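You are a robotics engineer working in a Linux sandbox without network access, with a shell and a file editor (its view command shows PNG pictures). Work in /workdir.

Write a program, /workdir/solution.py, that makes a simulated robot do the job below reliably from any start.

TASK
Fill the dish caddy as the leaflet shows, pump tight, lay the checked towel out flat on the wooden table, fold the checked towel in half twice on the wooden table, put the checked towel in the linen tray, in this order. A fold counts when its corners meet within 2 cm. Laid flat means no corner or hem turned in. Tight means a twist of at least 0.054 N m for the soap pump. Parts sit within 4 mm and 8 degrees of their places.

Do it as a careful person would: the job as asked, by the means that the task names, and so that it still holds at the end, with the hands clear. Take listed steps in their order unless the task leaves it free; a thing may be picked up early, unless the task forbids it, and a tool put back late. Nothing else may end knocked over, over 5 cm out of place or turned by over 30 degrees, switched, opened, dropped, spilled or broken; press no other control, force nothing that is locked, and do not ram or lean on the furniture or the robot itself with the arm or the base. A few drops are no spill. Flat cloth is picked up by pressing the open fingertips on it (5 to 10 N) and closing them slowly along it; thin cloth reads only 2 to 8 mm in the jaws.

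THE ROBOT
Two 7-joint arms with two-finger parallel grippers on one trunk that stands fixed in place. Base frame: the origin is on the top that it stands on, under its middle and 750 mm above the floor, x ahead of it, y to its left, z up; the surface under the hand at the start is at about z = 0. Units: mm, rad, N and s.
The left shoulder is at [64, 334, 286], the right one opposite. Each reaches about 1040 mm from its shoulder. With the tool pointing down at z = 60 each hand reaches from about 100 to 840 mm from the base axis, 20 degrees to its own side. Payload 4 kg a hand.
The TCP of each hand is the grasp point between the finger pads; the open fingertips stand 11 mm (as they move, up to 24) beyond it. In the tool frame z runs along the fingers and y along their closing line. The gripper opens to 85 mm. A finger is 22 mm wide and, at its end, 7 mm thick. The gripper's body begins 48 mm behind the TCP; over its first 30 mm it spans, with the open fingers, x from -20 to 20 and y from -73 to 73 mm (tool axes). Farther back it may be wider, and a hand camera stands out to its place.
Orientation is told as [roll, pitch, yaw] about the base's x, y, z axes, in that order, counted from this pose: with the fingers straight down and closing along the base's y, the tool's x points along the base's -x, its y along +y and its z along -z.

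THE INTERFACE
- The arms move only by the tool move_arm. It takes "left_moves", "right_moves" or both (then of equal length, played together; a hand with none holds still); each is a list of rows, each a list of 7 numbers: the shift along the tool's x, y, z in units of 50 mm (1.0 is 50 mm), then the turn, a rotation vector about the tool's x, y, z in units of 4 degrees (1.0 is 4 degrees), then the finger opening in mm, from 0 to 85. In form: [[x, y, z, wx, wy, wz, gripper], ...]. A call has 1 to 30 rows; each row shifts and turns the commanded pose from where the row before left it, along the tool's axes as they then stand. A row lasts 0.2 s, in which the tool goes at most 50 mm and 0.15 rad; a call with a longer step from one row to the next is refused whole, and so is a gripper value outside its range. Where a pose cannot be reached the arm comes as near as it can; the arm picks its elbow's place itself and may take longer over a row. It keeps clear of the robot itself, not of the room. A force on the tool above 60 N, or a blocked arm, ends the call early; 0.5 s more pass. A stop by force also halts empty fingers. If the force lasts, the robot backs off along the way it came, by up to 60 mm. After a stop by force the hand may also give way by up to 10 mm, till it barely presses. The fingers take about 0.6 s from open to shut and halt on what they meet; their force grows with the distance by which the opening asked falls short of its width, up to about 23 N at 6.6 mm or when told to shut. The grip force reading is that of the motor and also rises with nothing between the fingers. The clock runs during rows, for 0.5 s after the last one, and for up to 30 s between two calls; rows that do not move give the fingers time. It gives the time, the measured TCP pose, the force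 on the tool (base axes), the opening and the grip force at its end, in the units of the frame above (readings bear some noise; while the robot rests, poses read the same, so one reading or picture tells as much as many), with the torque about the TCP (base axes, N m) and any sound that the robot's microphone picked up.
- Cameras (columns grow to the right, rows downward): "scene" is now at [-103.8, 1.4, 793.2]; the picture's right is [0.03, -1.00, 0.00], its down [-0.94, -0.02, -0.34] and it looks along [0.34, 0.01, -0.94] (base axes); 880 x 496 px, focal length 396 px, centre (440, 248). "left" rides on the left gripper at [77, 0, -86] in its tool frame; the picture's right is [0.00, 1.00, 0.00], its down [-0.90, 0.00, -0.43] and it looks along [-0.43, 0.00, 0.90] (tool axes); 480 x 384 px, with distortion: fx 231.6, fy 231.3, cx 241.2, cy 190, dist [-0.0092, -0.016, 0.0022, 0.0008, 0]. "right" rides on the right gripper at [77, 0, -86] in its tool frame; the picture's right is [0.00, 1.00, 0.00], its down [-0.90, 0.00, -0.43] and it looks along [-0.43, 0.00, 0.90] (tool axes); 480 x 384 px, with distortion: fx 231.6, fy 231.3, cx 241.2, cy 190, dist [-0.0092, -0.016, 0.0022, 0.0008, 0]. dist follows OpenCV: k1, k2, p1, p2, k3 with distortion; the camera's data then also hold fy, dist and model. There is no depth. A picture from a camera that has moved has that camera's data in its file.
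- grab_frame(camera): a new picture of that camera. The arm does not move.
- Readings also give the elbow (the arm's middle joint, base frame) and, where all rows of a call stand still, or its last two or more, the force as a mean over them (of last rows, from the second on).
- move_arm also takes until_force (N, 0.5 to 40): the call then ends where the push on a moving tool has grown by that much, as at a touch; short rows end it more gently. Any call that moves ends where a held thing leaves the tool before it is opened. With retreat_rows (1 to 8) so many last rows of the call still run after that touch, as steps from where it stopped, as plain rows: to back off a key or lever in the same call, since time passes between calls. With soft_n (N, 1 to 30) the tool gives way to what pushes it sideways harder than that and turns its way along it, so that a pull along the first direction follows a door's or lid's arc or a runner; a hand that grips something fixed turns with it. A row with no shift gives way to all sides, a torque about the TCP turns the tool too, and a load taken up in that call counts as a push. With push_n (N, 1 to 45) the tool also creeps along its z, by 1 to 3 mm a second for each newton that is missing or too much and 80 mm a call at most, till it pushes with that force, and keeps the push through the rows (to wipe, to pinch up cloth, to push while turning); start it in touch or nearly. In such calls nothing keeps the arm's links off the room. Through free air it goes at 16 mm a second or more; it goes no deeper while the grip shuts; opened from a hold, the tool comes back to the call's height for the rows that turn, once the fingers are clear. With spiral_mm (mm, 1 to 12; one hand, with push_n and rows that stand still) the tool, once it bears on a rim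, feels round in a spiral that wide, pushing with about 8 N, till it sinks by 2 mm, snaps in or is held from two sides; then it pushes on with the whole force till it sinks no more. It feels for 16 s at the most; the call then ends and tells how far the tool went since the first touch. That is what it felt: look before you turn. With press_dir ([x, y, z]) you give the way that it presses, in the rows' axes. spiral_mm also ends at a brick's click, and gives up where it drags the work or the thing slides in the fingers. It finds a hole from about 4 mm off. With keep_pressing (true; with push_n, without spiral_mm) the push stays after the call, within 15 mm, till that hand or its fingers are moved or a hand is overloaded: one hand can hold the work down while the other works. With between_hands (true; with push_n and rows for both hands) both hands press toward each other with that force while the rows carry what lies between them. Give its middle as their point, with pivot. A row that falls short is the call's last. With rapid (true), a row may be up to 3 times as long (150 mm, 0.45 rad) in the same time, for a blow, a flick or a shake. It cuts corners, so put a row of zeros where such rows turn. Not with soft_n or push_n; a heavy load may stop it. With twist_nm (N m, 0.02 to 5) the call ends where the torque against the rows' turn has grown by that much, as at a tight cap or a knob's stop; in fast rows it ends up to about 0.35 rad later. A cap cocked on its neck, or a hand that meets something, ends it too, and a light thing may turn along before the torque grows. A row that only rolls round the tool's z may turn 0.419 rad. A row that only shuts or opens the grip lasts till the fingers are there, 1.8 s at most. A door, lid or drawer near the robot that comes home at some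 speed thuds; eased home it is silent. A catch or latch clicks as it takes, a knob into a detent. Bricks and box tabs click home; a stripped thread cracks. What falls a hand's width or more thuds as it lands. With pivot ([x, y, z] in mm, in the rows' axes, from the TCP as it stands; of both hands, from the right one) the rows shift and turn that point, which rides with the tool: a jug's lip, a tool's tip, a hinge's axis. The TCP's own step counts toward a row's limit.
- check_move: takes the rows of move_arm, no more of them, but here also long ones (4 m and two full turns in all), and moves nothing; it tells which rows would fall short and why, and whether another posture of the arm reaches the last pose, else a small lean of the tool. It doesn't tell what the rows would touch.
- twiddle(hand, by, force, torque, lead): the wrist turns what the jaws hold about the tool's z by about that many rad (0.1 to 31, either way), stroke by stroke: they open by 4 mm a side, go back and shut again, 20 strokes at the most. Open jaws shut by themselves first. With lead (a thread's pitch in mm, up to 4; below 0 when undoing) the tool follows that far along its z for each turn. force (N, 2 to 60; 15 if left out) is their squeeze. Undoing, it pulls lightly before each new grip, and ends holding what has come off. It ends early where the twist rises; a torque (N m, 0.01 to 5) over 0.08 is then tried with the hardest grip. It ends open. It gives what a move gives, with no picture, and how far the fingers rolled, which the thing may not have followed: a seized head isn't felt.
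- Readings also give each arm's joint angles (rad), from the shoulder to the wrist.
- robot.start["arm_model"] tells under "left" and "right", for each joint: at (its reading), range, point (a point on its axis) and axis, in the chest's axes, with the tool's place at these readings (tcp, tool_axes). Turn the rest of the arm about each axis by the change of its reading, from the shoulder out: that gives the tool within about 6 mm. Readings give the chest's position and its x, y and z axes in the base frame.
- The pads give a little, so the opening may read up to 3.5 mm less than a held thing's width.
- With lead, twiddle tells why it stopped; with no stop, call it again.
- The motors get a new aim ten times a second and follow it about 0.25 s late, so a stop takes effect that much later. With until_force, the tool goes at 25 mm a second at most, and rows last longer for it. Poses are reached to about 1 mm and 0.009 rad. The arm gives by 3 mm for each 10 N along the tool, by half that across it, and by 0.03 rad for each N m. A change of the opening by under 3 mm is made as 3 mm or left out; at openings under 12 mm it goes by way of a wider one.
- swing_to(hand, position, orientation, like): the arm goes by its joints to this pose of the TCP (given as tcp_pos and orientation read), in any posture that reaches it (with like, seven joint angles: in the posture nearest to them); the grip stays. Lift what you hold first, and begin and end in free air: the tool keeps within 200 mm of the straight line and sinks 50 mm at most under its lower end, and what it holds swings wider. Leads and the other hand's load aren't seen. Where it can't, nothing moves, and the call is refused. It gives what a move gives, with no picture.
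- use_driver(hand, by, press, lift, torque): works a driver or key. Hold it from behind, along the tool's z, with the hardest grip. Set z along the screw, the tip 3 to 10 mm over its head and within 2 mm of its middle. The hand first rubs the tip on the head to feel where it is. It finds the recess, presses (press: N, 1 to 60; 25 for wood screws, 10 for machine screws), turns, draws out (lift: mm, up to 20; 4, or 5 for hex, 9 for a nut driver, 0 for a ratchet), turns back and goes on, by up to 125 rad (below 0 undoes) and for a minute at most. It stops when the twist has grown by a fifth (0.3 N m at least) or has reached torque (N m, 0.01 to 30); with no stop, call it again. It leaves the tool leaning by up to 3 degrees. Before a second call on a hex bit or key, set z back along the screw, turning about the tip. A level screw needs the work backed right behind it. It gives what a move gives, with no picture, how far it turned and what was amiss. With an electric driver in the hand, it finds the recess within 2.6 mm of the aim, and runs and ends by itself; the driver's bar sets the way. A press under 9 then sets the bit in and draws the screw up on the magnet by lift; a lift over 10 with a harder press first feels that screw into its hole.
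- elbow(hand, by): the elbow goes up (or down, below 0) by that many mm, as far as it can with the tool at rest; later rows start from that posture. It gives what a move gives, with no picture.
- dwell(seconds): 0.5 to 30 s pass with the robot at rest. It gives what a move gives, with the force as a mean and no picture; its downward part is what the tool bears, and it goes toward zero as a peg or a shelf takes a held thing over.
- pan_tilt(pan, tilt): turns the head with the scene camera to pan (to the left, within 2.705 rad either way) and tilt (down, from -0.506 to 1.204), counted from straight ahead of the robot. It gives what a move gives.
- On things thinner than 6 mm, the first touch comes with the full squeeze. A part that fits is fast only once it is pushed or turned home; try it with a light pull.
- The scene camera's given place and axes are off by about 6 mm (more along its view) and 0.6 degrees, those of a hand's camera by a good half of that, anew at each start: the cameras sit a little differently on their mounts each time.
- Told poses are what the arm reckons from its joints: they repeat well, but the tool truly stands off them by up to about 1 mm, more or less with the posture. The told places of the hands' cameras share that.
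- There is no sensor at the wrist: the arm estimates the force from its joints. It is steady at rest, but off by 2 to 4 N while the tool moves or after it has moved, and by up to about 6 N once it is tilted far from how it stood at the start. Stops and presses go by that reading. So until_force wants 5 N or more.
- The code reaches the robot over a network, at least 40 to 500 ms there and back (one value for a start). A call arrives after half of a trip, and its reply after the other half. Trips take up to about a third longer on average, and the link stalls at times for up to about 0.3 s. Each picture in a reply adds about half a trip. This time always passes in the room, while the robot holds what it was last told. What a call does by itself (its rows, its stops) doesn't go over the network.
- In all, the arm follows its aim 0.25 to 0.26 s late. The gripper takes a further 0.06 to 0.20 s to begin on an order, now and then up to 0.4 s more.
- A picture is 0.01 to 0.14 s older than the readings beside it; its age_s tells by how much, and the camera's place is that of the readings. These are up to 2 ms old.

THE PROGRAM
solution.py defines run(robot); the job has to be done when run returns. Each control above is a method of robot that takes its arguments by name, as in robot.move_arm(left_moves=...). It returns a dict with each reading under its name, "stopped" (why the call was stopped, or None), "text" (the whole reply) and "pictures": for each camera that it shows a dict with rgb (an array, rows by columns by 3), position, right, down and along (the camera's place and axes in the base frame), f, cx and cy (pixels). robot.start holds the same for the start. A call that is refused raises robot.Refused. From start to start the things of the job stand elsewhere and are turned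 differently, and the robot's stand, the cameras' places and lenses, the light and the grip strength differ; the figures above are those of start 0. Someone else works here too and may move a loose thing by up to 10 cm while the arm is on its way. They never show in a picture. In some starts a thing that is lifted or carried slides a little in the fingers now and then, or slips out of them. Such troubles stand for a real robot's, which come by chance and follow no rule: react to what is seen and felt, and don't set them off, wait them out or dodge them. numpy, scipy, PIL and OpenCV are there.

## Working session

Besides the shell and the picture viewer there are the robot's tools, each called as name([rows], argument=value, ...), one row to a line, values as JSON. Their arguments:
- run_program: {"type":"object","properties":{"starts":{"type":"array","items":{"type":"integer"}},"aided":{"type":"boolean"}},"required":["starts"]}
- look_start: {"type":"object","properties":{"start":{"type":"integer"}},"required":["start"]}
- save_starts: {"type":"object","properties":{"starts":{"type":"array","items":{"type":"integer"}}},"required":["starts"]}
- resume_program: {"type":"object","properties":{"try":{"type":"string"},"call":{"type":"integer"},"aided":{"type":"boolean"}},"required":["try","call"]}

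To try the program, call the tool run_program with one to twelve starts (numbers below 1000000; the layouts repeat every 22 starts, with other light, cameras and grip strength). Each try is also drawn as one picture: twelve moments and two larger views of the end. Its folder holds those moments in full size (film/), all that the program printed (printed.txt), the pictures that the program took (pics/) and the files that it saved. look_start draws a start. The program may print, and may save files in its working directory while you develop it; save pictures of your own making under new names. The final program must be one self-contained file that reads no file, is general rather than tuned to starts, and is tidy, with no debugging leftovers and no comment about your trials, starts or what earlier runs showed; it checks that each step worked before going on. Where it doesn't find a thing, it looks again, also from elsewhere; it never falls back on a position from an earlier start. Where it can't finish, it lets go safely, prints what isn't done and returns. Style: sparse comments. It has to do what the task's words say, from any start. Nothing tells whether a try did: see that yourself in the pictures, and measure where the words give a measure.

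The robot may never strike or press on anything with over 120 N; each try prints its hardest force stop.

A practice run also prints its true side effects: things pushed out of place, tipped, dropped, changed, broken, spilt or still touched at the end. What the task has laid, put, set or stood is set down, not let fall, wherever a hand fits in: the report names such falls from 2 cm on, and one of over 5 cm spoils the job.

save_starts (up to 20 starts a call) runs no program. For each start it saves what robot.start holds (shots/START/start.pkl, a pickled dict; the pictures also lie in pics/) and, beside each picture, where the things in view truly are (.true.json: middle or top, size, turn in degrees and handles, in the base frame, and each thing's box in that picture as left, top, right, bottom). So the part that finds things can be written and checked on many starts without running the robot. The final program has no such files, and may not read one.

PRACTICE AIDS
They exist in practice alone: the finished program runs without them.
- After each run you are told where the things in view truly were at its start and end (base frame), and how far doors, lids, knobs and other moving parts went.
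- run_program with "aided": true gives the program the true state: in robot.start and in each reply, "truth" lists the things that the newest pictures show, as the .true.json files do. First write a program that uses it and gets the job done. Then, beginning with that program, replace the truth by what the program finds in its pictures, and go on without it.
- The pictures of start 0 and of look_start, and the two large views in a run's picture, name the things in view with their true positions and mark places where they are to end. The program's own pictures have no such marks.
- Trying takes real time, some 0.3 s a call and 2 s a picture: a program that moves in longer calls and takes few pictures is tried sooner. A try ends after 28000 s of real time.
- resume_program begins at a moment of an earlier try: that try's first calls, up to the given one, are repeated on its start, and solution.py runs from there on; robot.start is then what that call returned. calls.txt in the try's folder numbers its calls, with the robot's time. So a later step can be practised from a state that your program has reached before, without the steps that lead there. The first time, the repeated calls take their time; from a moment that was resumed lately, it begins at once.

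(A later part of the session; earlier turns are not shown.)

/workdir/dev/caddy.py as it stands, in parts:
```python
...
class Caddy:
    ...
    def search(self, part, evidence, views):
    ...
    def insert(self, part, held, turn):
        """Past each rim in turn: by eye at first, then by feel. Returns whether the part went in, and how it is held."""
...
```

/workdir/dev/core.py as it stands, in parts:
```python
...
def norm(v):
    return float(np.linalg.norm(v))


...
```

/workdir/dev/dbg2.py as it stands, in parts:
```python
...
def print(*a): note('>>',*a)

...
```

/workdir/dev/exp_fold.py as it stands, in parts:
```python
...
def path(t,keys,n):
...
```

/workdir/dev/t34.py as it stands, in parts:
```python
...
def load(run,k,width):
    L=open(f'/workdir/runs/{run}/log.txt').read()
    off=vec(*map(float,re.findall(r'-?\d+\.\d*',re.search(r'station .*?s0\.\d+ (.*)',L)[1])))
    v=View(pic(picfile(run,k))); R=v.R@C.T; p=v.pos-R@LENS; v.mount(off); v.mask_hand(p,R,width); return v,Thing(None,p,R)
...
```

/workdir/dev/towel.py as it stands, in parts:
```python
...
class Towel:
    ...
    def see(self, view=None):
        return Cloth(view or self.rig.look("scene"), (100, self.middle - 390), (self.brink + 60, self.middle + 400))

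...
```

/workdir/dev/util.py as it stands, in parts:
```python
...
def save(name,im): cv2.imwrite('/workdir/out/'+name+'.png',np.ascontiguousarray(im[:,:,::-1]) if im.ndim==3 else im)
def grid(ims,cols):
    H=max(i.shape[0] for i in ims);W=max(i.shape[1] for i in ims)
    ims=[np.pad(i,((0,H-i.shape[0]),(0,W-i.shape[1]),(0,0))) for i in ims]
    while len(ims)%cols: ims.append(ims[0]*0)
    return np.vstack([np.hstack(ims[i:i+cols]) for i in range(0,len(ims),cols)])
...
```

```bash
cd /workdir/runs; python3 - <<'P'
import glob,re,os
for d in sorted(glob.glob('*_start*'),key=lambda s:(int(s.split('_')[0]),int(s.split('start')[1]))):
    f=d+'/log.txt'
    if not os.path.exists(f): continue
    L=open(f).read().split('\n'); out=[]; on=False
    for l in L:
        if l.startswith('took'):
            on='sponge' in l
            if on:
                m=re.search(r'w ([\d.]+) [\d.]+ held \[(.*?)\] \[(.*?)\]',l)
                if m:
                    import numpy as np
                    from scipy.spatial.transform import Rotation as Ro
                    R=Ro.from_rotvec(np.array(m[3].split(),float)/57.3).as_matrix()
                    out.append(f'| w{float(m[1]):.0f} L{np.degrees(np.arccos(min(1,abs(R[2,2])))):.0f}')
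        elif on and l.startswith('lower'): out.append(l.split()[1])
        elif on and l.startswith('inspect') and 'sponge' in l: out.append('OK' if 'True' in l else 'no')
        elif on and 'STOP' in l: out.append('STOP')
    if out and int(d.split('_')[0])>=25: print(d,int(d.split('start')[1])%22,' '.join(out)[:200])
P
```

```text
027_start4 4 | w18 L0 2.1 OK
027_start5 5 | w18 L0 1.0 OK
027_start8 8 | w18 L0 1.7 OK
029_start0 0 | w45 L0 1.0 OK
029_start3 3 | w18 L0 1.0 OK
029_start6 6 | w45 L0 1.0 OK
029_start7 7 | w44 L0 0.7 OK
029_start9 9 | w44 L40 24.4 19.7 17.8 16.4 17.4 16.8 16.1 15.2 21.2 19.4 16.3 14.9 15.2 15.5 15.7 15.3 14.6 12.4 7.6 | w44 L40 22.5 22.7 20.1 18.0 18.2 16.8 14.5 13.9 14.6 14.7 13.1 13.0 13.4 10.7 7.6 7.8 9.9 7.5 
029_start10 10 | w44 L0 0.6 OK
029_start11 11 | w19 L0 1.5 OK
029_start13 13 | w44 L30 2.4 OK
030_start3 3 | w18 L0 0.2 OK
030_start6 6 | w45 L0 0.4 OK
030_start7 7 | w45 L0 0.6 OK
030_start9 9 | w45 L90 0.8 | w44 L90 3.2 | w38 L40
030_start13 13 | w42 L30 11.2 11.4 -0.7 OK
101_start1 1 | w45 L0 1.7 OK
101_start2 2 | w19 L0 7.5 6.8 -3.2 OK
101_start6 6 | w45 L0 0.7 OK
101_start9 9 | w44 L40 23.8 21.4 21.0 19.9 19.5 19.7 11.6 8.4 9.6 1.6 no no
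101_start12 12 | w18 L0 0.4 OK
101_start14 14 | w19 L0 0.9 OK
101_start15 15 | w19 L0 22.2 18.8 15.0 8.3 7.9 6.5 4.6 3.6 2.8 OK
101_start16 16 | w44 L0 0.2 OK
101_start17 17 | w44 L0 21.0 20.7 20.7 0.7 OK
101_start18 18 | w18 L0 1.6 OK
101_start20 20 | w18 L0 1.4 OK
101_start21 21 | w45 L90 0.1 | w44 L30 24.7 24.2 23.9 23.6 23.3 22.7 21.8 20.6 18.9 18.8 17.6 14.2 9.8 8.0 0.7 no
102_start35 13 | w45 L30 STOP | w45 L30 7.8 | w18 L0 14.4 12.0 13.0 12.6 4.6 | w44 L0 2.1 no no OK
102_start37 15 | w20 L0 STOP | w44 L0 0.5 OK
```

```bash
cd /workdir; cat dev/t36.py; cat dev/pp.py; ls runs/102_start31/film runs/102_start31/pics | tr '\n' ' ' | cut -c1-1500; sed -n 118,150p runs/102_start31/calls.txt | cut -c1-200; sed -n 1,18p runs/102_start31/log.txt | cut -c1-150
```

```text
exec(open('/workdir/dev/t34.py').read().split("if __name__")[0])
S=pickle.load(open('/workdir/shots/0/start.pkl','rb')); arm=Arm(S['arm_model']['right'],np.array(S['chest position']))
for sp,fl in (((375,-708,14),(350,-560)),((383,-712,14),(345,-600)),((503,-409,14),(400,-600))):
  for yaw in (0.2,1,1.8,2.6):
    c=Caddy.__new__(Caddy); c.station=c.caddy=Thing(CADDY,(260,-560,0))
    c.things={'drip cup':c.seat(CUP),'palm brush':c.seat(BRUSH),'flask':Thing(FLASK.shape,(*fl,56))}
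    t=Thing(SPONGE.shape,sp,rz(yaw)@tipped(90,90)); t0=time.time(); out=[]
    for n in range(4):
        try: (start,g,op,end),direct=plan_part(arm,SPONGE,t,c.seat(SPONGE),c.station,c.others(SPONGE),[])
        except Failed as e: out.append(str(e)); break
        out.append(f'lean{math.degrees(math.acos(-g.R[2,2])):.0f} w{g.width} -> {end.p} t{math.degrees(end.tilt()):.0f}'); t=end
        if direct: break
    print(sp,yaw,out,'%.1fs'%(time.time()-t0))
# python3 dev/pp.py cols scale run:call,call ...
import sys; sys.path.insert(0,'/workdir/dev'); from util import *
ims=[]
for a in sys.argv[3:]:
    run,ks=a.split(':')
    for k in ks.split(','):
        f=picfile(run,int(k)); im=np.ascontiguousarray(pic(f)['rgb']); s=float(sys.argv[2]); im=cv2.resize(im,None,fx=s,fy=s,interpolation=cv2.INTER_AREA if s<1 else cv2.INTER_CUBIC)
        cv2.putText(im,run[-3:]+':'+k,(3,14),0,.5,(255,0,0),1); ims.append(im)
save('a',grid(ims,int(sys.argv[1])))
runs/102_start31/film: 00_0s.png 01_27s.png 02_60s.png 03_82s.png 04_125s.png 05_161s.png 06_204s.png 07_280s.png 08_374s.png 09_472s.png 10_632s.png 11_747s.png  runs/102_start31/pics: 000_left.json 000_left.png 000_right.json 000_right.png 000_scene.json 000_scene.png 008_right.json 008_right.png 010_right.json 010_right.png 012_right.json 012_right.png 015_right.json 015_right.png 017_right.json 017_right.png 021_right.json 021_right.png 024_right.json 024_right.png 027_right.json 027_right.png 032_right.json 032_right.png 045_right.json 045_right.png 047_right.json 047_right.png 060_right.json 060_right.png 063_right.json 063_right.png 067_right.json 067_right.png 069_right.json 069_right.png 072_right.json 072_right.png 074_right.json 074_right.png 078_right.json 078_right.png 089_right.json 089_right.png 092_right.json 092_right.png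 102_right.json 102_right.png 106_right.json 106_right.png 109_right.json 109_right.png 113_right.json 113_right.png 124_right.json 124_right.png 126_right.json 126_right.png 135_right.json 135_right.png 138_right.json 138_right.png 140_right.json 140_right.png 145_right.json 145_right.png 158_right.json 158_right.png 163_right.json 163_right.png 165_right.json 165_right.png 167_right.json 167_right.png 171_right.json 171_right.png 182_right.json 182_right.png 184_right.json 184_right.png 186_right.json 186_right.png 188_right.json 188_right.png 192_right.json 192_right.png 203_right.json 203_right.png 205_right.json 205_right.png 207_right.j
118 198.7 s move_arm
119 203.8 s elbow
120 205.2 s move_arm
121 205.4 s grab_frame
122 206.9 s move_arm
123 207.9 s move_arm
124 210.1 s move_arm
125 212.9 s move_arm
126 214.2 s move_arm
127 215.0 s move_arm
128 216.3 s move_arm
129 218.9 s move_arm
130 220.3 s move_arm
131 221.6 s move_arm
132 224.6 s move_arm
133 224.8 s grab_frame
134 226.1 s move_arm
135 235.6 s swing_to
136 236.6 s move_arm
137 236.8 s grab_frame
138 238.9 s move_arm
139 239.1 s grab_frame
140 242.2 s move_arm
141 242.4 s grab_frame
142 263.6 s move_arm
143 264.7 s move_arm
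144 264.9 s grab_frame
145 266.3 s move_arm
146 267.4 s move_arm
147 269.3 s move_arm
148 270.1 s move_arm
149 272.8 s move_arm
150 274.1 s move_arm
station [ 259.4 -559.    -0. ] t0 s0.56 [-4.5  3.3 -5.  -1.7 -1.6 -2.9]
found flask [ 502.7 -528.6   56.5] t0 s0.57
found sponge [ 374.9 -706.6   15.8] t93 s0.70
found pump [ 440.1 -535.    23.3] t91 s0.65
found drip cup [ 456.5 -681.8   16.5] t10 s0.55
found palm brush [ 503.9 -450.7   40. ] t1 s0.52
took #32 drip cup w 55.4 20.0 held [-0.1  0.  22.2] [155.7  90.4  -0. ]
align #36 [-0.1  0.  -0.2] [ 0.  4. -0.] seat [ 259.7 -623.6   29. ] el 656.9 
align #38 [ 0.3  0.  -0.1] [0. 0. 0.] seat [ 259.7 -623.5   29. ] el 654.1 
lower 6.0 [ 260.6 -623.3   56.9]
lower 2.0 [ 259.8 -624.1   52.9]
inspect #51 drip cup False [ 258.1 -626.3   31.8] t0 s0.40 [-1.3 -3.   2.8] yaw -0 caddy [ 259.5 -558.8    0. ] -0.1
found flask [ 502.6 -528.3   56.7] t0 s0.58
found sponge [ 374.9 -706.3   15.9] t93 s0.68
found pump [ 439.9 -534.7   22.9] t90 s0.64
found drip cup [ 258.4 -623.4   36.4] t22 s0.56
found palm brush [ 503.9 -450.2   40.7] t0 s0.52
took #69 drip cup w 54.8 20.1 held [ 4.1  0.1 29.3] [-145.9  -83.9   25.7]
```

```bash
cd /workdir; python3 dev/pp.py 4 0.75 102_start31:121,133,144,141; python3 - <<'P'
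import cv2,numpy as np
a=cv2.imread('/workdir/out/a.png'); ims=[cv2.imread(f'/workdir/runs/102_start31/film/{n}.png') for n in ('06_204s','07_280s')]
ims=[cv2.resize(i,(a.shape[1]//2,int(i.shape[0]*a.shape[1]/2/i.shape[1]))) for i in ims]
b=np.hstack(ims); b=cv2.resize(b,(a.shape[1],b.shape[0])); cv2.imwrite('/workdir/out/a.png',np.vstack([a,b]))
P
```

```text
(no output)
```

View /workdir/out/a.png

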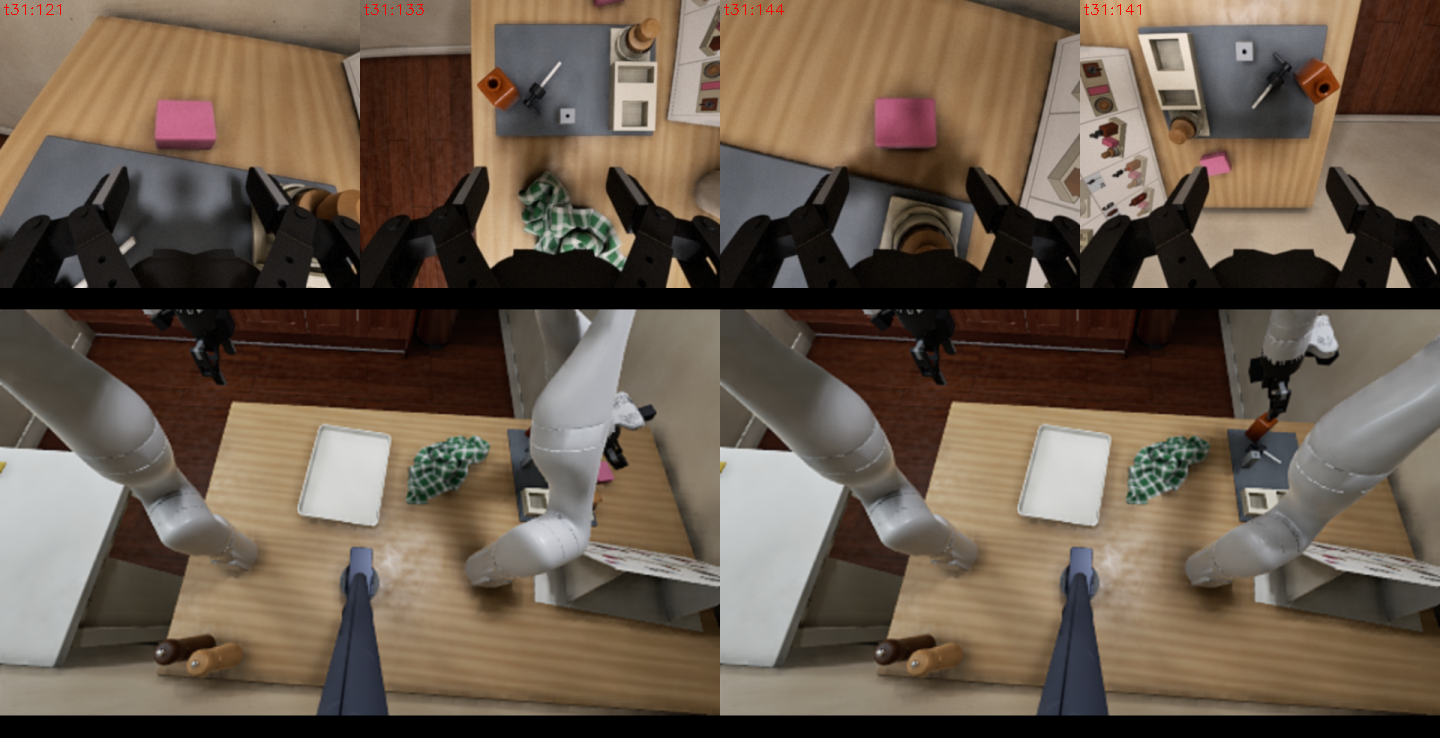

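```bash
cd /workdir; ls runs/102_start35/pics | tr '\n' ' ' | sed 's/[0-9]*_[a-z]*.json//g' | cut -c1-1200; grep -n "sponge" runs/102_start35/log.txt | head -3; cat dev/util.py; grep -n "def picfile" -A8 dev/util.py | head -1
```

```text
 000_left.png  000_right.png  000_scene.png  007_right.png  009_right.png  011_right.png  014_right.png  017_right.png  020_right.png  024_right.png  027_right.png  029_right.png  032_right.png  034_right.png  037_right.png  039_right.png  042_right.png  044_right.png  047_right.png  051_right.png  063_right.png  065_right.png  077_right.png  080_right.png  084_right.png  088_right.png  101_right.png  103_right.png  113_right.png  115_right.png  117_right.png  121_right.png  136_right.png  138_right.png  140_right.png  142_right.png  148_right.png  167_right.png  173_right.png  182_right.png  185_right.png  192_right.png  209_right.png  211_right.png  213_right.png  215_right.png  219_right.png  228_right.png  230_right.png  241_right.png  243_right.png  246_right.png  248_right.png  250_right.png  252_right.png  255_right.png  257_right.png  259_right.png  261_right.png  263_right.png  265_right.png  268_right.png  270_right.png  272_right.png  275_right.png  286_right.png  288_right.png  292_right.png  302_right.png  304_right.png  306_right.png  310_right.png  327_right.png  330_right.png  340_right.png  342_right.png  353_right.png  355_right.png  357_right.png  369_right.png  
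3:found sponge [ 503.4 -410.1   14.3] t86 s0.63
19:took #104 sponge w 44.9 6.0 held [ 6.2 -0.  25.8] [-110.3 -110.7   29.3]
21:>> sponge: swing_to was refused: it found no way there; nothing moved
import sys,pickle,json,glob,os; sys.path.insert(0,'/workdir/dev')
import numpy as np, cv2
def pic(path):
    d=json.load(open(path[:-4]+'.json')); d['rgb']=cv2.imread(path)[:,:,::-1].copy(); return d
def save(name,im): cv2.imwrite('/workdir/out/'+name+'.png',np.ascontiguousarray(im[:,:,::-1]) if im.ndim==3 else im)
def grid(ims,cols):
    H=max(i.shape[0] for i in ims);W=max(i.shape[1] for i in ims)
    ims=[np.pad(i,((0,H-i.shape[0]),(0,W-i.shape[1]),(0,0))) for i in ims]
    while len(ims)%cols: ims.append(ims[0]*0)
    return np.vstack([np.hstack(ims[i:i+cols]) for i in range(0,len(ims),cols)])
def picfile(run,k):
    d=sorted(glob.glob('/workdir/runs/'+run+'*'))[0]
    F=[f for f in sorted(glob.glob(d+'/pics/*.png'),key=lambda f:int(os.path.basename(f).split('_')[0])) if not os.path.basename(f).startswith('000')]
    G=[int(l.split()[0]) for l in open(d+'/calls.txt') if 'grab_frame' in l]; G=G[len(G)-len(F):]
    return F[int(np.argmin(np.abs(np.array(G)-k-0.6)))] if k>=0 else F[k]
11:def picfile(run,k):
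```

```bash
cd /workdir; python3 - <<'P'
import sys; sys.path.insert(0,'dev'); from util import *
ims=[]
for k in (136,138,140,142,148,167,173):
    im=cv2.imread(f'runs/102_start35/pics/{k:03d}_right.png')[:,:,::-1][150:384,120:360]; im=cv2.resize(np.ascontiguousarray(im),None,fx=1.5,fy=1.5,interpolation=cv2.INTER_CUBIC); cv2.putText(im,str(k),(3,14),0,.5,(255,0,0),1); ims.append(im)
save('a',grid(ims,4))
P
```

```text
(no output)
```

View /workdir/out/a.png

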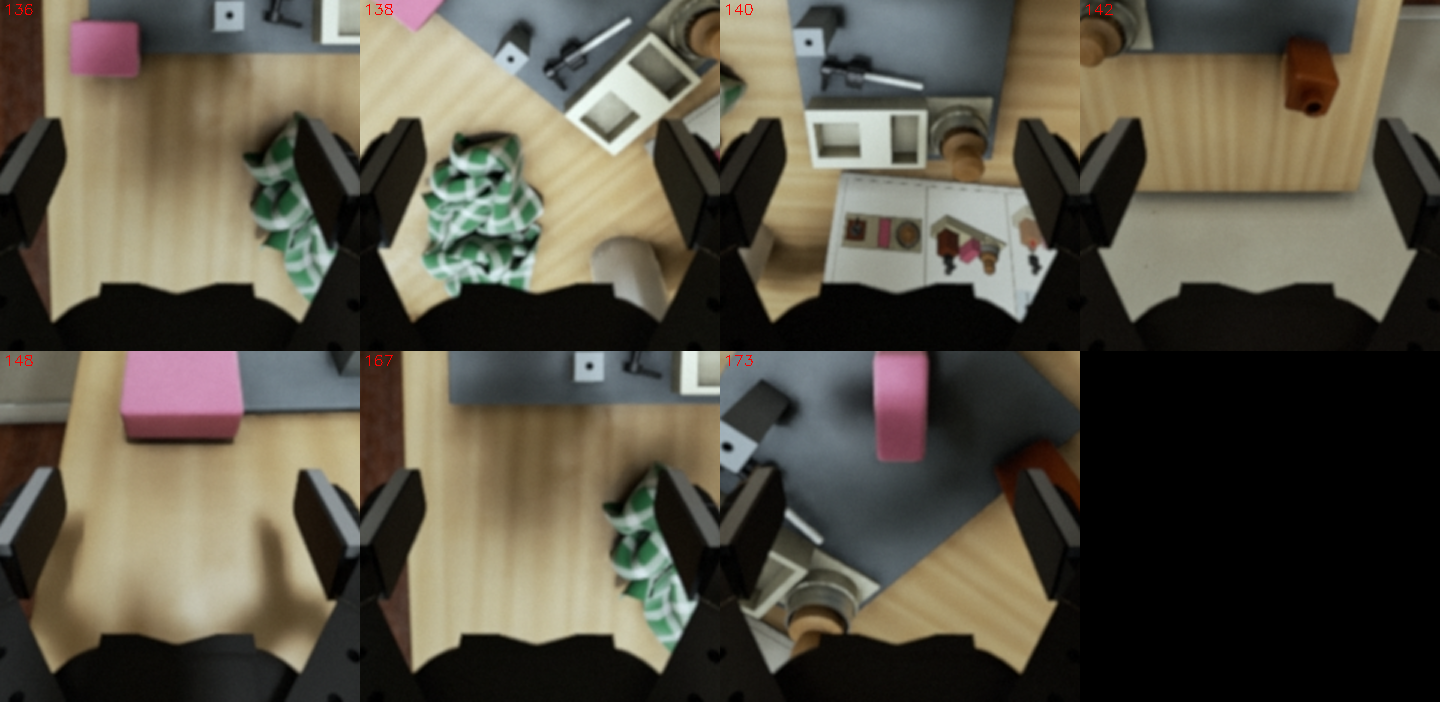

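```bash
cd /workdir; python3 - <<'P'
import sys; sys.path.insert(0,'dev'); from util import *
ims=[]
for k in (182,185,192,228,230):
    im=cv2.imread(f'runs/102_start35/pics/{k:03d}_right.png')[:,:,::-1][170:384,140:340]; im=cv2.resize(np.ascontiguousarray(im),None,fx=1.5,fy=1.5,interpolation=cv2.INTER_CUBIC); cv2.putText(im,str(k),(3,14),0,.5,(255,0,0),1); ims.append(im)
save('a',grid(ims,5))
P
python3 - <<'P'
import json,glob
for s in (0,1,2,9,13,15,21):
    for t in json.load(open(glob.glob(f'/workdir/shots/{s}/pics/*scene.true.json')[0])):
        if isinstance(t,dict) and 'sponge' in t.get('name',''): print(s,{k:v for k,v in t.items() if k!='box'})
P
```

```text
(no output)
```

View /workdir/out/a.png

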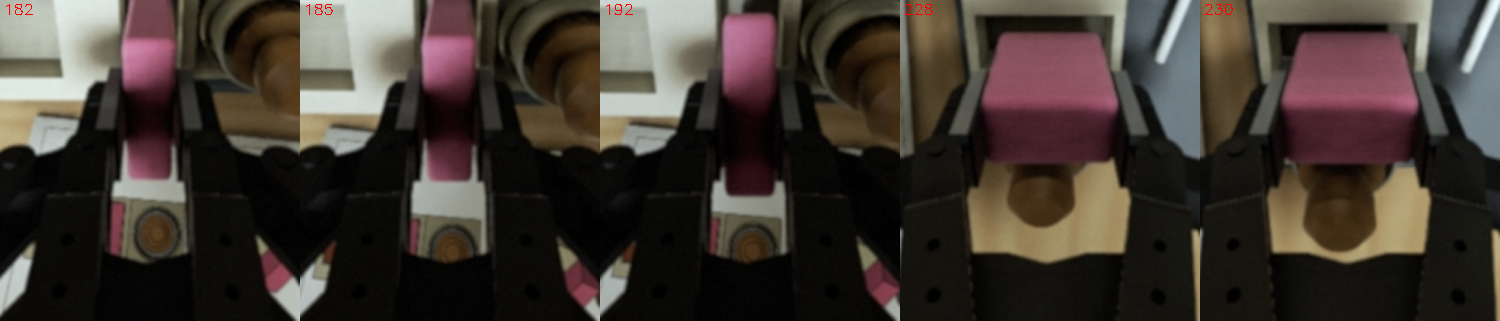

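```bash
cd /workdir; cat dev/seen.py | head -12; grep -A9 -n "see #39[0-9]\|see #40[0-9]" runs/102_start23/log.txt | cut -c1-220 | tail -22; grep -n "loose flaws\|CLOSE" runs/102_start2[4579]/log.txt | cut -c1-200
```

```text
# python3 dev/seen.py x0 x1 y0 y1 res cols run:call,call ...
import sys; sys.path.insert(0,'/workdir/dev'); from util import *
exec(open('/workdir/dev/core.py').read())
x0,x1,y0,y1,res,cols=map(float,sys.argv[1:7]); ims=[]
for a in sys.argv[7:]:
    run,ks=a.split(':')
    for k in ks.split(','):
        v=View(pic(picfile(run,int(k)))); uv=v.project(level_grid((x0,y0),(x1,y1),res,4)[::-1,::-1]).astype(np.float32)
        im=cv2.remap(v.rgb,uv[...,0],uv[...,1],cv2.INTER_CUBIC); cv2.putText(im,run[-3:]+':'+k,(3,14),0,.5,(255,0,0),1); ims.append(im)
save('a',grid(ims,int(cols)))
178:see #398 t867 a1.00 [[227, -283], [561, -270], [542, 212]] TRUE [[542, 215, 4], [227, 194, 1], [228, -282, 1], [557, -270, 6]] 0.98 9.0
179-rect (492.0, 328.0) [-2.3  5.5 -7.8  0.7] stray 5.9
180-slack [14.3 -7.2  6.7 -3. ] [ True False False False]
181-rect (492.0, 328.0) [-2.3  5.5 -7.8  0.7] stray 5.9
182-tips [[213.0, 195.0], [227.0, -282.0], [562.0, -272.0], [543.0, 213.0]] [ True False False False] [-14.3   7.2  -6.7   3. ]
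183->> skim #398
184-chk #401
185-moved? 0.000
186->> FAILED time
runs/102_start24/log.txt:53:loose flaws [] [False False False False]
runs/102_start24/log.txt:59:loose flaws [] [False False False False]
runs/102_start24/log.txt:65:loose flaws [] [False False False False]
runs/102_start24/log.txt:75:loose flaws [] [False False False False]
runs/102_start24/log.txt:79:CLOSE fold2 #210 [[268.0, -108.0, 9.0], [268.0, -116.0, 1.0], [269.0, -119.0, 3.0], [263.0, -109.0, 3.0]]
runs/102_start24/log.txt:83:loose flaws [] [False False False False]
runs/102_start24/log.txt:90:loose flaws [] [False False False False]
runs/102_start24/log.txt:95:loose flaws [] [False False False False]
runs/102_start25/log.txt:93:loose flaws [] [False False False False]
runs/102_start25/log.txt:99:loose flaws [] [False False False False]
runs/102_start25/log.txt:106:loose flaws [] [False False False False]
runs/102_start25/log.txt:115:loose flaws [] [False False False False]
runs/102_start25/log.txt:119:CLOSE fold2 #282 [[267.0, -119.0, 2.0], [265.0, -114.0, 4.0], [275.0, -115.0, 6.0], [266.0, -116.0, 1.0]]
runs/102_start25/log.txt:123:loose flaws [] [False False False False]
runs/102_start25/log.txt:130:loose flaws [] [False False False False]
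runs/102_start25/log.txt:135:loose flaws [] [False False False False]
runs/102_start27/log.txt:88:loose flaws [] [False False False False]
runs/102_start27/log.txt:94:loose flaws [] [False False False False]
runs/102_start27/log.txt:101:loose flaws [] [False False False False]
runs/102_start27/log.txt:111:loose flaws [] [False False False False]
runs/102_start27/log.txt:115:CLOSE fold2 #289 [[265.0, -96.0, 11.0], [266.0, -101.0, 1.0], [259.0, -103.0, 2.0], [264.0, -104.0, 4.0]]
runs/102_start27/log.txt:119:loose flaws [] [False False False False]
runs/102_start27/log.txt:126:loose flaws [array([430.8, 125.1,   2. ])] [False False False False]
runs/102_start29/log.txt:65:loose flaws [] [False False False False]
runs/102_start29/log.txt:71:loose flaws [] [False False False False]
runs/102_start29/log.txt:78:loose flaws [] [False False False False]
runs/102_start29/log.txt:88:loose flaws [] [False False False False]
runs/102_start29/log.txt:92:CLOSE fold2 #237 [[268.0, -114.0, 6.0], [263.0, -110.0, 1.0], [262.0, -113.0, 3.0], [267.0, -114.0, 4.0]]
runs/102_start29/log.txt:96:loose flaws [] [False False False False]
runs/102_start29/log.txt:103:loose flaws [] [False False False False]
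runs/102_start29/log.txt:108:loose flaws [] [False False False False]
runs/102_start29/log.txt:121:loose flaws [] [False False False False]
runs/102_start29/log.txt:126:loose flaws [] [False False False False]
runs/102_start29/log.txt:133:loose flaws [] [False False False False]
runs/102_start29/log.txt:138:loose flaws [] [False False False False]
```

```bash
cd /workdir; python3 dev/seen.py 170 620 -330 250 1 3 102_start23:328,410 102_start26:211,257,275 102_start27:306 && echo ok
```

```text
ok
```

View /workdir/out/a.png

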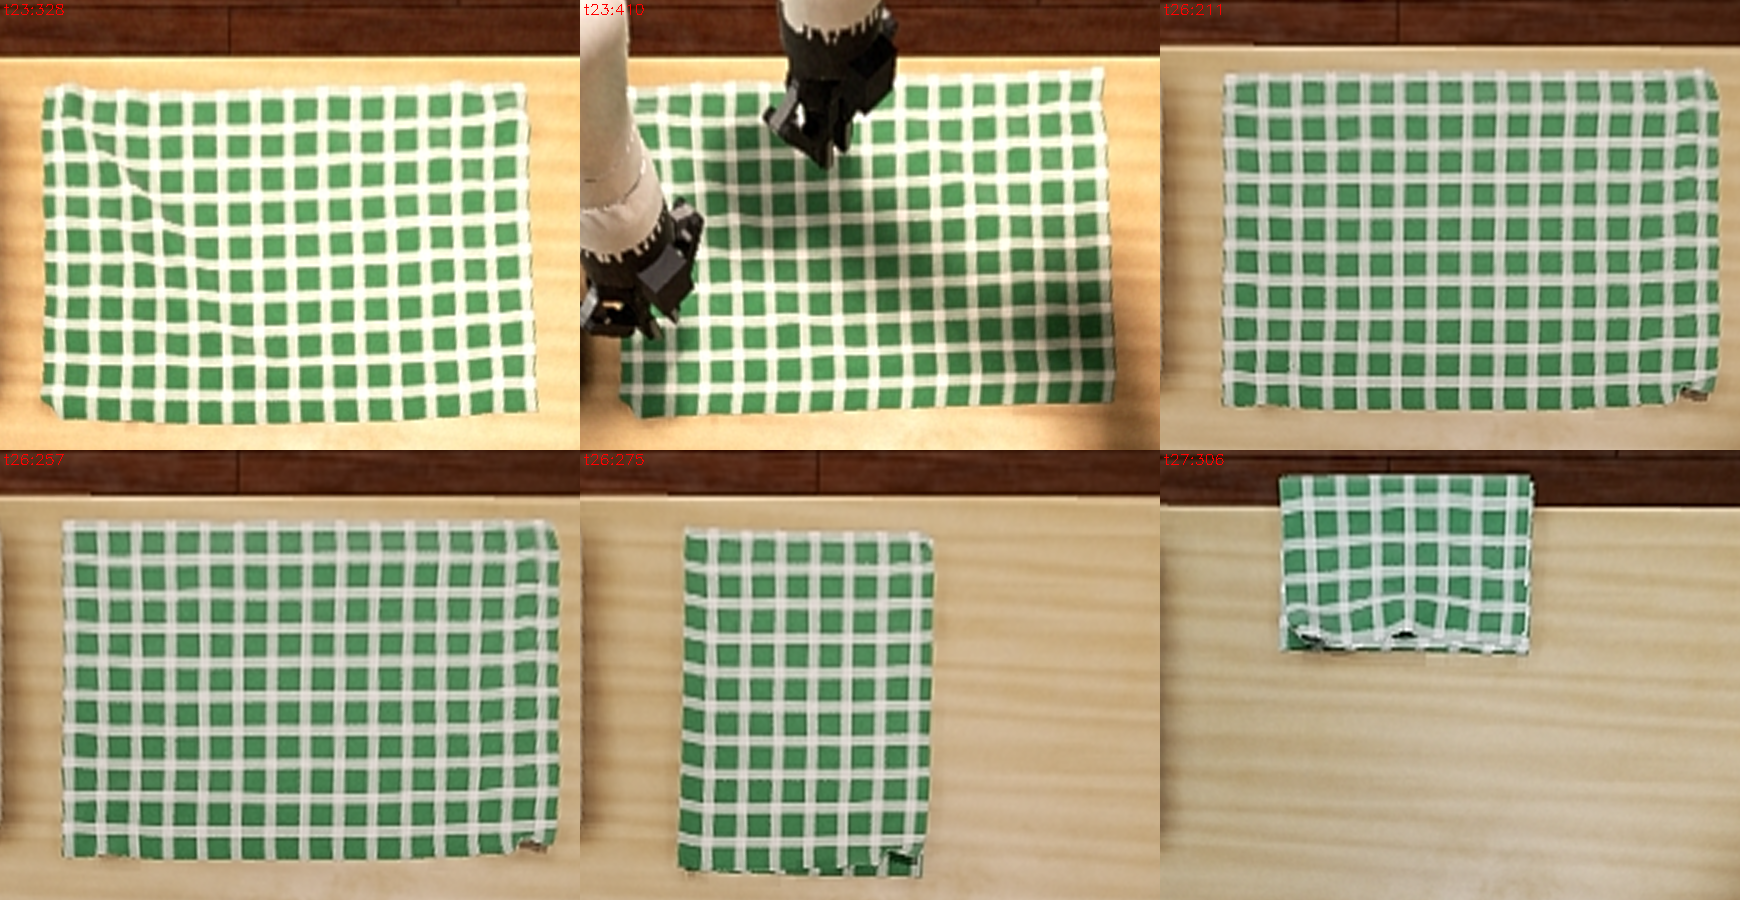

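```bash
cd /workdir/runs; python3 - <<'P'
import glob,re,os,ast
import numpy as np
for d in sorted(glob.glob('*_start*'),key=lambda s:(int(s.split('_')[0]),int(s.split('start')[1]))):
    f=d+'/log.txt'
    if not os.path.exists(f) or int(d.split('_')[0])<85: continue
    L=open(f).read().split('\n'); last=None; ev=None
    for l in L:
        m=re.search(r'^see.*TRUE (\[\[.*?\]\])',l)
        if m:
            c=np.array(ast.literal_eval(m[1]))
            if ev is not None:
                o=np.argsort(last[:,2],kind='stable'); intray=c[:,2].min()>3
                def rel(c,tray): 
                    r=(c-c[o[0]])[o]; return (r[:,1],r[:,0]) if tray else (r[:,0],-r[:,1])
                g=lambda c:max(np.linalg.norm(a-b) for a in c for b in c)
                print(d,'u',rel(last,0)[0],'v',rel(last,0)[1],'G%.0f'%g(last),'->','u',rel(c,intray)[0],'v',rel(c,intray)[1],'G%.0f'%g(c),' '.join(ev)); ev=None
            last=c
        elif l.startswith('>> stow'): ev=[]
        elif ev is not None and (l.startswith('propped') or l.startswith('scooped') or 'MISS' in l or 'towel:' in l): ev.append(l[:45])
P
```

```text
085_start11 u [  0 -12  -1  -8] v [ 0  4  7 10] G15 -> u [ 0 -9  6 -4] v [0 1 5 2] G16 
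085_start19 u [ 0 13 14 67] v [ 0 -4 -6  3] G68 -> u [ 0 18 15  3] v [ 0 -4 -5  2] G21 
089_start0 u [ 0  6  7 17] v [ 0 -7  0  8] G20 -> u [ 0 -8  8 20] v [ 0 -3 -3 -1] G28 
089_start3 u [ 0 -3 -8 -4] v [ 0 -7 -4  6] G14 -> u [  0  -8 -13  -3] v [ 0 -6  0  2] G14 
089_start5 u [ 0 -1  2  5] v [ 0  5 -2  4] G8 -> u [ 0 14 -1  6] v [ 0  2 -2 -4] G16 
089_start8 u [ 0 -6 -1  4] v [ 0 -2  5  1] G13 -> u [ 0 -9 10  3] v [ 0  1  6 -1] G20 
089_start21 u [0 1 0 4] v [  0  -7 -11  -4] G11 -> u [  0 -13 -15  -9] v [ 0 -2 -5 -4] G16 
090_start5 u [ 0 -1  2  5] v [ 0  5 -2  4] G8 -> u [  0  92  11 104] v [   0 -212   10 -218] G249 
099_start2 u [ 0  5 -7 -2] v [ 0 -1 -3 -7] G12 -> u [ 0  1 -6 -1] v [ 0 -2 -4 -2] G9 propped [12.9, 7.2] scooped [5.7, 7.2]
099_start4 u [ 0  4 -3  5] v [ 0  0 -1 -3] G10 -> u [ 0  2 -1 15] v [ 0  0 -4  1] G17 propped [10.5, 10.1] scooped [3.1, 4.0]
099_start6 u [ 0 -2  3  5] v [ 0  1 -1  1] G12 -> u [ 0 -1  8 13] v [0 1 1 4] G17 propped [5.2, 13.7] propped [5.2, 14.0] scooped [5.2, 14.0] >> towel: the fingers missed the cloth
099_start7 u [ 0  5  1 16] v [ 0  3 -3 -1] G16 -> u [ 0 -3  3  1] v [ 0  5  1 16] G16 >> towel: the left hand fell short of its goa >> towel: the left hand fell short of its goa >> towel: the left hand fell short of its goa
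099_start7 u [ 0  5  1 16] v [ 0  3 -3 -1] G16 -> u [ 0 -3  3  1] v [ 0  5  1 16] G16 >> towel: the left hand fell short of its goa >> towel: the left hand fell short of its goa
099_start7 u [ 0  5  1 16] v [ 0  3 -3 -1] G16 -> u [ 0 -4  3  1] v [ 0  5  1 16] G16 >> towel: the left hand fell short of its goa >> towel: the left hand fell short of its goa >> towel: the left hand fell short of its goa
099_start7 u [ 0  5  1 16] v [ 0  4 -3 -1] G16 -> u [ 0 -4  3  1] v [ 0  5  1 16] G16 >> towel: the left hand fell short of its goa >> towel: the left hand fell short of its goa >> towel: the left hand fell short of its goa
099_start7 u [ 0  5  1 16] v [ 0  4 -3 -1] G16 -> u [ 0 -4  3  1] v [ 0  5  1 16] G16 >> towel: the left hand fell short of its goa >> towel: the left hand fell short of its goa >> towel: the left hand fell short of its goa
099_start9 u [ 0  9 16  1] v [ 0  0 -2 -7] G16 -> u [ 0  4 18  2] v [ 0 -1 -1 -6] G18 propped [12.1, 6.5] scooped [3.6, 6.5]
101_start15 u [  0  -3 -10  -2] v [ 0  4 -5 -2] G12 -> u [ 0 -2 -2 15] v [0 4 0 8] G19 propped [8.8, 12.5] propped [9.2, 12.5] propped [6.0, 11.5] scooped [6.0, 4.5]
102_start24 u [ 0  1 -5  0] v [ 0  3 -7 -9] G13 -> u [ 0 -1 -6  5] v [  0   3 -11  -8] G15 propped [11.5, 6.7] scooped [3.5, 6.7]
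102_start25 u [ 0  1  0 10] v [ 0  2 -3 -1] G11 -> u [ 0 -1 -1 19] v [ 0  2 -6  1] G21 propped [11.3, 4.3] scooped [3.5, 4.3]
102_start29 u [ 0 -1  5  6] v [0 3 3 4] G9 -> u [ 0 -1  9 17] v [0 2 4 7] G19 propped [12.8, 13.2] propped [12.4, 5.2] propped [12.8, 5.2] scooped [12.4, 5.2] >> towel: the fingers did not close on the cl
```

```bash
cd /workdir/runs; ls -d 09* 100* | tr '\n' ' '; for f in 09[1-8]_start*/log.txt 100_start*/log.txt; do echo "== $f $(grep -c . $f)"; grep -h "scooped\|propped\|STOP\|OFFS\|MISS" $f | cut -c1-120 | tail -12; done 2>/dev/null | head -120
```

```text
090_start5 091_start5 092_start5 093_start5 094_start5 095_start7 096_start7 097_start7 098_start7 099_start1 099_start10 099_start12 099_start2 099_start4 099_start6 099_start7 099_start9 100_start7 == 091_start5/log.txt 19
OFFS end u [-106 -118  115  108] v [ 51  39 -51 -39] z [42 44  6  8] max 253 top 44.0
== 092_start5/log.txt 19
OFFS end u [-86 -88  88  86] v [ 37  35 -35 -36] z [48 47  6  5] max 195 top 48.0
== 093_start5/log.txt 15
== 094_start5/log.txt 30
OFFS end u [  6   8 -18   6] v [-1 -1  5 -4] z [ 6  8 11  5] max 27 top 45.0
== 095_start7/log.txt 86
== 096_start7/log.txt 17
== 097_start7/log.txt 18
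== 098_start7/log.txt 8
== 100_start7/log.txt 17
```

```bash
cd /workdir/runs; for f in 096_start7 097_start7 098_start7 100_start7; do echo "== $f"; cut -c1-210 $f/log.txt; done; cat ../dev/run_x.py ../dev/run_e.py; grep -n "stow" -A22 102_start25/log.txt | cut -c1-200 | head -40
```

```text
== 096_start7
see #3 t760 a0.98 [[176, -305], [494, -333], [535, 150], [204, 182]] TRUE [[489, -338, 9], [176, -300, 15], [201, 180, 13], [528, 147, 20]] 0.97 20.0
rect (492.0, 328.0) [ -3.5  -0.5 -18.    0.3] stray 7.7
slack [ 6.1  9.3  2.3 -5.4] [False False False False]
>> fold_once #3
chk #7
moved? 0.000
   at [357.1 -71.8  28. ] [[496, -315, 10], [180, -288, 14], [200, 168, 10], [528, 130, 20]]
pinch #12 l[499. -85.] y174 w2.4/25.3 r[212. -57.] y-6 w1.9/18.5
   at 100 [[499, -270, 8], [187, -244, 15], [200, 126, 10], [523, 85, 20]]
   at 180 [[500, -193, 7], [191, -160, 14], [182, 37, 5], [511, 7, 18]]
   at [357.1 -71.8 270. ] [[514, -90, 36], [212, -92, 51], [174, -46, 53], [502, -58, 47]]
   at [375. 175. 270.] [[534, 176, 37], [241, 144, 49], [192, 197, 52], [521, 202, 46]]
   at [375. 175. 238.] [[533, 174, 3], [237, 143, 18], [190, 192, 21], [519, 202, 13]]
   at [375. 125. 216.] [[532, 170, 1], [234, 140, 5], [192, 172, 6], [517, 188, 20]]
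   at [375. -85.  32.] [[538, 128, 4], [246, 106, 3], [197, 134, 7], [530, 128, 19]]
   at [ 375. -115.   11.] [[541, 104, 4], [248, 84, 3], [199, 112, 7], [532, 103, 20]]
see #34 t817 a0.50 [[215, -123], [546, -124], [542, 105], [203, 112]] TRUE [[541, 104, 4], [248, 84, 3], [199, 112, 7], [532, 103, 21]] 0.5 21.0 GAPS [19, 57]
== 097_start7
see #3 t760 a0.98 [[176, -305], [494, -333], [535, 150], [204, 182]] TRUE [[489, -338, 9], [176, -300, 15], [201, 180, 13], [528, 147, 20]] 0.97 20.0
rect (492.0, 328.0) [ -3.6  -0.6 -18.    0.1] stray 7.8
slack [ 6.1  9.3  2.3 -5.4] [False False False False]
chk #6
moved? 0.000
pinch #10 l[499. -90.] y174 w2.4/24.9 r[212. -62.] y174 w2.4/25.2
   at [356.8 -77.  270. ] None [[512, -116, 36], [211, -93, 52], [188, -37, 38], [513, -68, 47]]
   at (520, -200, 270) 90 [[549, -42, 36], [550, -346, 51], [501, -373, 37], [503, -46, 45]]
   at (635, -225, 270) None [[640, -67, 38], [676, -370, 55], [632, -393, 39], [611, -73, 54]]
   at (635, -225, 175) None [[633, -69, -59], [664, -371, -43], [613, -396, -57], [606, -74, -45]]
   at (490, -225, 180) None [[595, -66, -28], [603, -379, -13], [576, -397, -32], [576, -66, -30]]
   at (405, -195, 195) 60 [[556, -96, 4], [399, -370, 18], [396, -386, 1], [550, -91, 1]]
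   at (360, -120, 200) 30 [[535, -108, 2], [260, -260, 19], [247, -271, 1], [532, -100, 1]]
   at (360, -40, 200) 0 [[521, -115, 2], [206, -113, 18], [190, -117, 1], [522, -107, 1]]
   at (365, 10, 175) None [[522, -99, 10], [209, -91, 19], [192, -99, 1], [524, -92, 2]]
   at (372, 115, 32) None [[523, -100, 10], [210, -83, 19], [193, -90, 1], [524, -93, 1]]
   at (375, 140, 11) None [[531, -91, 11], [215, -81, 18], [199, -88, 1], [533, -85, 1]]
see #37 t813 a0.51 [[203, -83], [541, -78], [542, 156], [209, 158]] TRUE [[531, -91, 11], [215, -81, 18], [199, -88, 1], [533, -85, 1]] 0.5 19.0 GAPS [12, 24]
== 098_start7
see #3 t760 a0.98 [[176, -305], [494, -333], [535, 150], [204, 182]] TRUE [[489, -338, 9], [176, -300, 15], [201, 180, 13], [528, 147, 20]] 0.97 20.0
  down [[489, -338, 9], [176, -300, 14], [201, 180, 13], [531, 152, 1]]
tip 8N [[489, -338, 9], [176, -300, 15], [201, 180, 13], [528, 148, 17]]
  down [[489, -338, 9], [176, -300, 14], [201, 180, 13], [532, 152, 1]]
tip 8N 20s [[489, -338, 9], [176, -300, 14], [201, 180, 13], [528, 148, 17]]
  down [[489, -338, 9], [176, -300, 14], [201, 180, 13], [527, 145, 21]]
crease 20N [[489, -338, 9], [176, -300, 15], [201, 180, 13], [527, 148, 18]]
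  down [[489, -338, 8], [176, -302, 15], [201, 180, 13], [530, 150, 12]]
== 100_start7
see #4 t253 a1.02 [[213, -302], [547, -290], [528, 197], [199, 192]] TRUE [[199, 192, 1], [530, 200, 1], [546, -295, 3], [212, -305, 1]] 1.0 9.0
rect (492.0, 328.0) [-1.6  5.6 -3.   3.2] stray 2.8
slack [-3.7 -7.2  0.6  0.4] [False False False False]
chk #7
moved? 0.000
pinch #11 l[517. -46.] y182 w2.4/21.9 r[225. -54.] y182 w2.4/21.2
now [[[198, -91, 6], [202, -95, 6]], [[533, -89, 1], [539, -89, 4]]]
high [[[198, -88, 6], [202, -92, 7]], [[532, -88, 1], [537, -88, 4]]]
over [[[196, -88, 6], [200, -92, 6]], [[531, -91, 1], [536, -91, 4]]]
lift [[[196, -77, 6], [201, -85, 6]], [[531, -82, 1], [535, -86, 4]]]
zig [[[196, -88, 6], [200, -91, 6]], [[531, -91, 1], [537, -91, 4]]]
early [[[197, -89, 6], [202, -92, 6]], [[533, -91, 1], [538, -91, 4]]]
now [[[195, -87, 6], [200, -90, 6]], [[531, -91, 1], [537, -91, 4]]]
lift [[[197, -75, 7], [200, -82, 8]], [[531, -80, 1], [535, -84, 4]]]
high [[[197, -87, 6], [200, -92, 7]], [[531, -90, 1], [537, -91, 4]]]
  #84 t540 swing_to {'hand': 'right'} r[ 460.5 -515.   329.8] F[ 0.  -0.1 -0.1] w40.5/0.0 
see #85 t540 a0.52 [[200, -90], [538, -86], [534, 158], [203, 157]] TRUE [[197, -87, 6], [531, -90, 1], [537, -91, 4], [200, -92, 7]] 0.53 12.0 GAPS [6, 7]
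import re as _re
def setup(robot,scene,middle=-45,brink=565,home=(382,102,0)):
    rig=Rig(robot); t=Towel(rig,middle); t.brink=brink
    rig.offset['scene']=vec(*scene); t.tray.home=Thing(TRAY,home); t.park(); t.tray.find(); return t
def tracing(on=True):
    f=Hold.carry
    def g(s,points,*a,**k):
        for p in points:
            f(s,[p],*a,**k); note('   at',p,cor(s.rig).astype(int).tolist())
    Hold.carry=g
    return f
S3=(1.3,-0.2,-4.9,4.4,6.3,-2.7); S0=(-0.7,-3.5,-2.1,9.4,-2.9,-3.9); S11=(0.6,4.1,-3.1,-8.8,0.8,-0.8); S19=(-2.4,2.,2.7,-7.7,-5.3,-4.2)
def sweep(t,corner,out,z=4.0,lean=0.0,a=70,b=15):
    rig=t.rig; hand='left' if corner[1]>t.middle else 'right'; arm=rig.arm[hand]
    hold=Hold(rig,{hand:Spot(corner-a*out,heading(out)+math.pi/2)}); yaw=hold.twist[hand]
    def pose(s,z):
        p,R=fingertips(arm,at_height(corner+s*out,z),yaw)
        tip=p+TIPS*R[:,2]; R=rot(lean*np.cross(out,UP))@R; p=tip-TIPS*R[:,2]
        return p+UP*(11*abs(R[2,0])+7*abs(R[2,1])),R
    rig.grip[hand]=0; rig.fly({hand:pose(-a,40)},120); rig.move({hand:pose(-a,z)},step=15); f=rig.force(hand)
    rig.move({hand:pose(b,z)},step=10); note('swept',f,rig.force(hand),cor(rig).astype(int).tolist()); rig.shift([hand],60*UP)
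def setup(robot):
    rig=Rig(robot); t=Towel(rig,-45); t.brink=566
    rig.offset['scene']=vec(-0.9,-3.4,-2.3,9.4,-2.9,-3.); t.tray.aside=True; t.tray.home=Thing(TRAY,(382,102,0)); return t
def run(robot):
    global ROUNDS
    t=setup(robot); ROUNDS=8
    try: t.put_away(); print('DONE')
    except Failed as why: print('FAILED',why)
136:>> stow #311
137-chk #314
138-moved? 0.000
139-flanks {'left': np.float64(573.3656964263159), 'right': np.float64(572.3656964263159)}
140-propped [11.3, 4.3]
141-scooped [3.5, 4.3]
142-see #332 t719 a0.31 [] TRUE [[498, 168, 6], [490, 168, 9], [497, 188, 11], [496, 169, 5]] 0.26 22.0 GAPS [9, 21, 2, 21, 7, 20]
143-in tray [126.5  95.3   2. ] [ 0.  17.5]
144->> slide #332 [370.4 258.   -0. ] 90.5 s0.58 [372.0, 258.0, 14.0] 90.0 -> [305.4 130.4   0. ]
145-see #342 t741 a0.31 [[465, 164], [236, 266]] TRUE [[379, -6, 6], [371, -3, 9], [386, 12, 11], [377, -5, 5]] 0.27 22.0 GAPS [9, 20, 2, 21, 7, 20]
146-in tray [126.1  86.3   2. ] [-0.3  8.1]
147->> DONE
```

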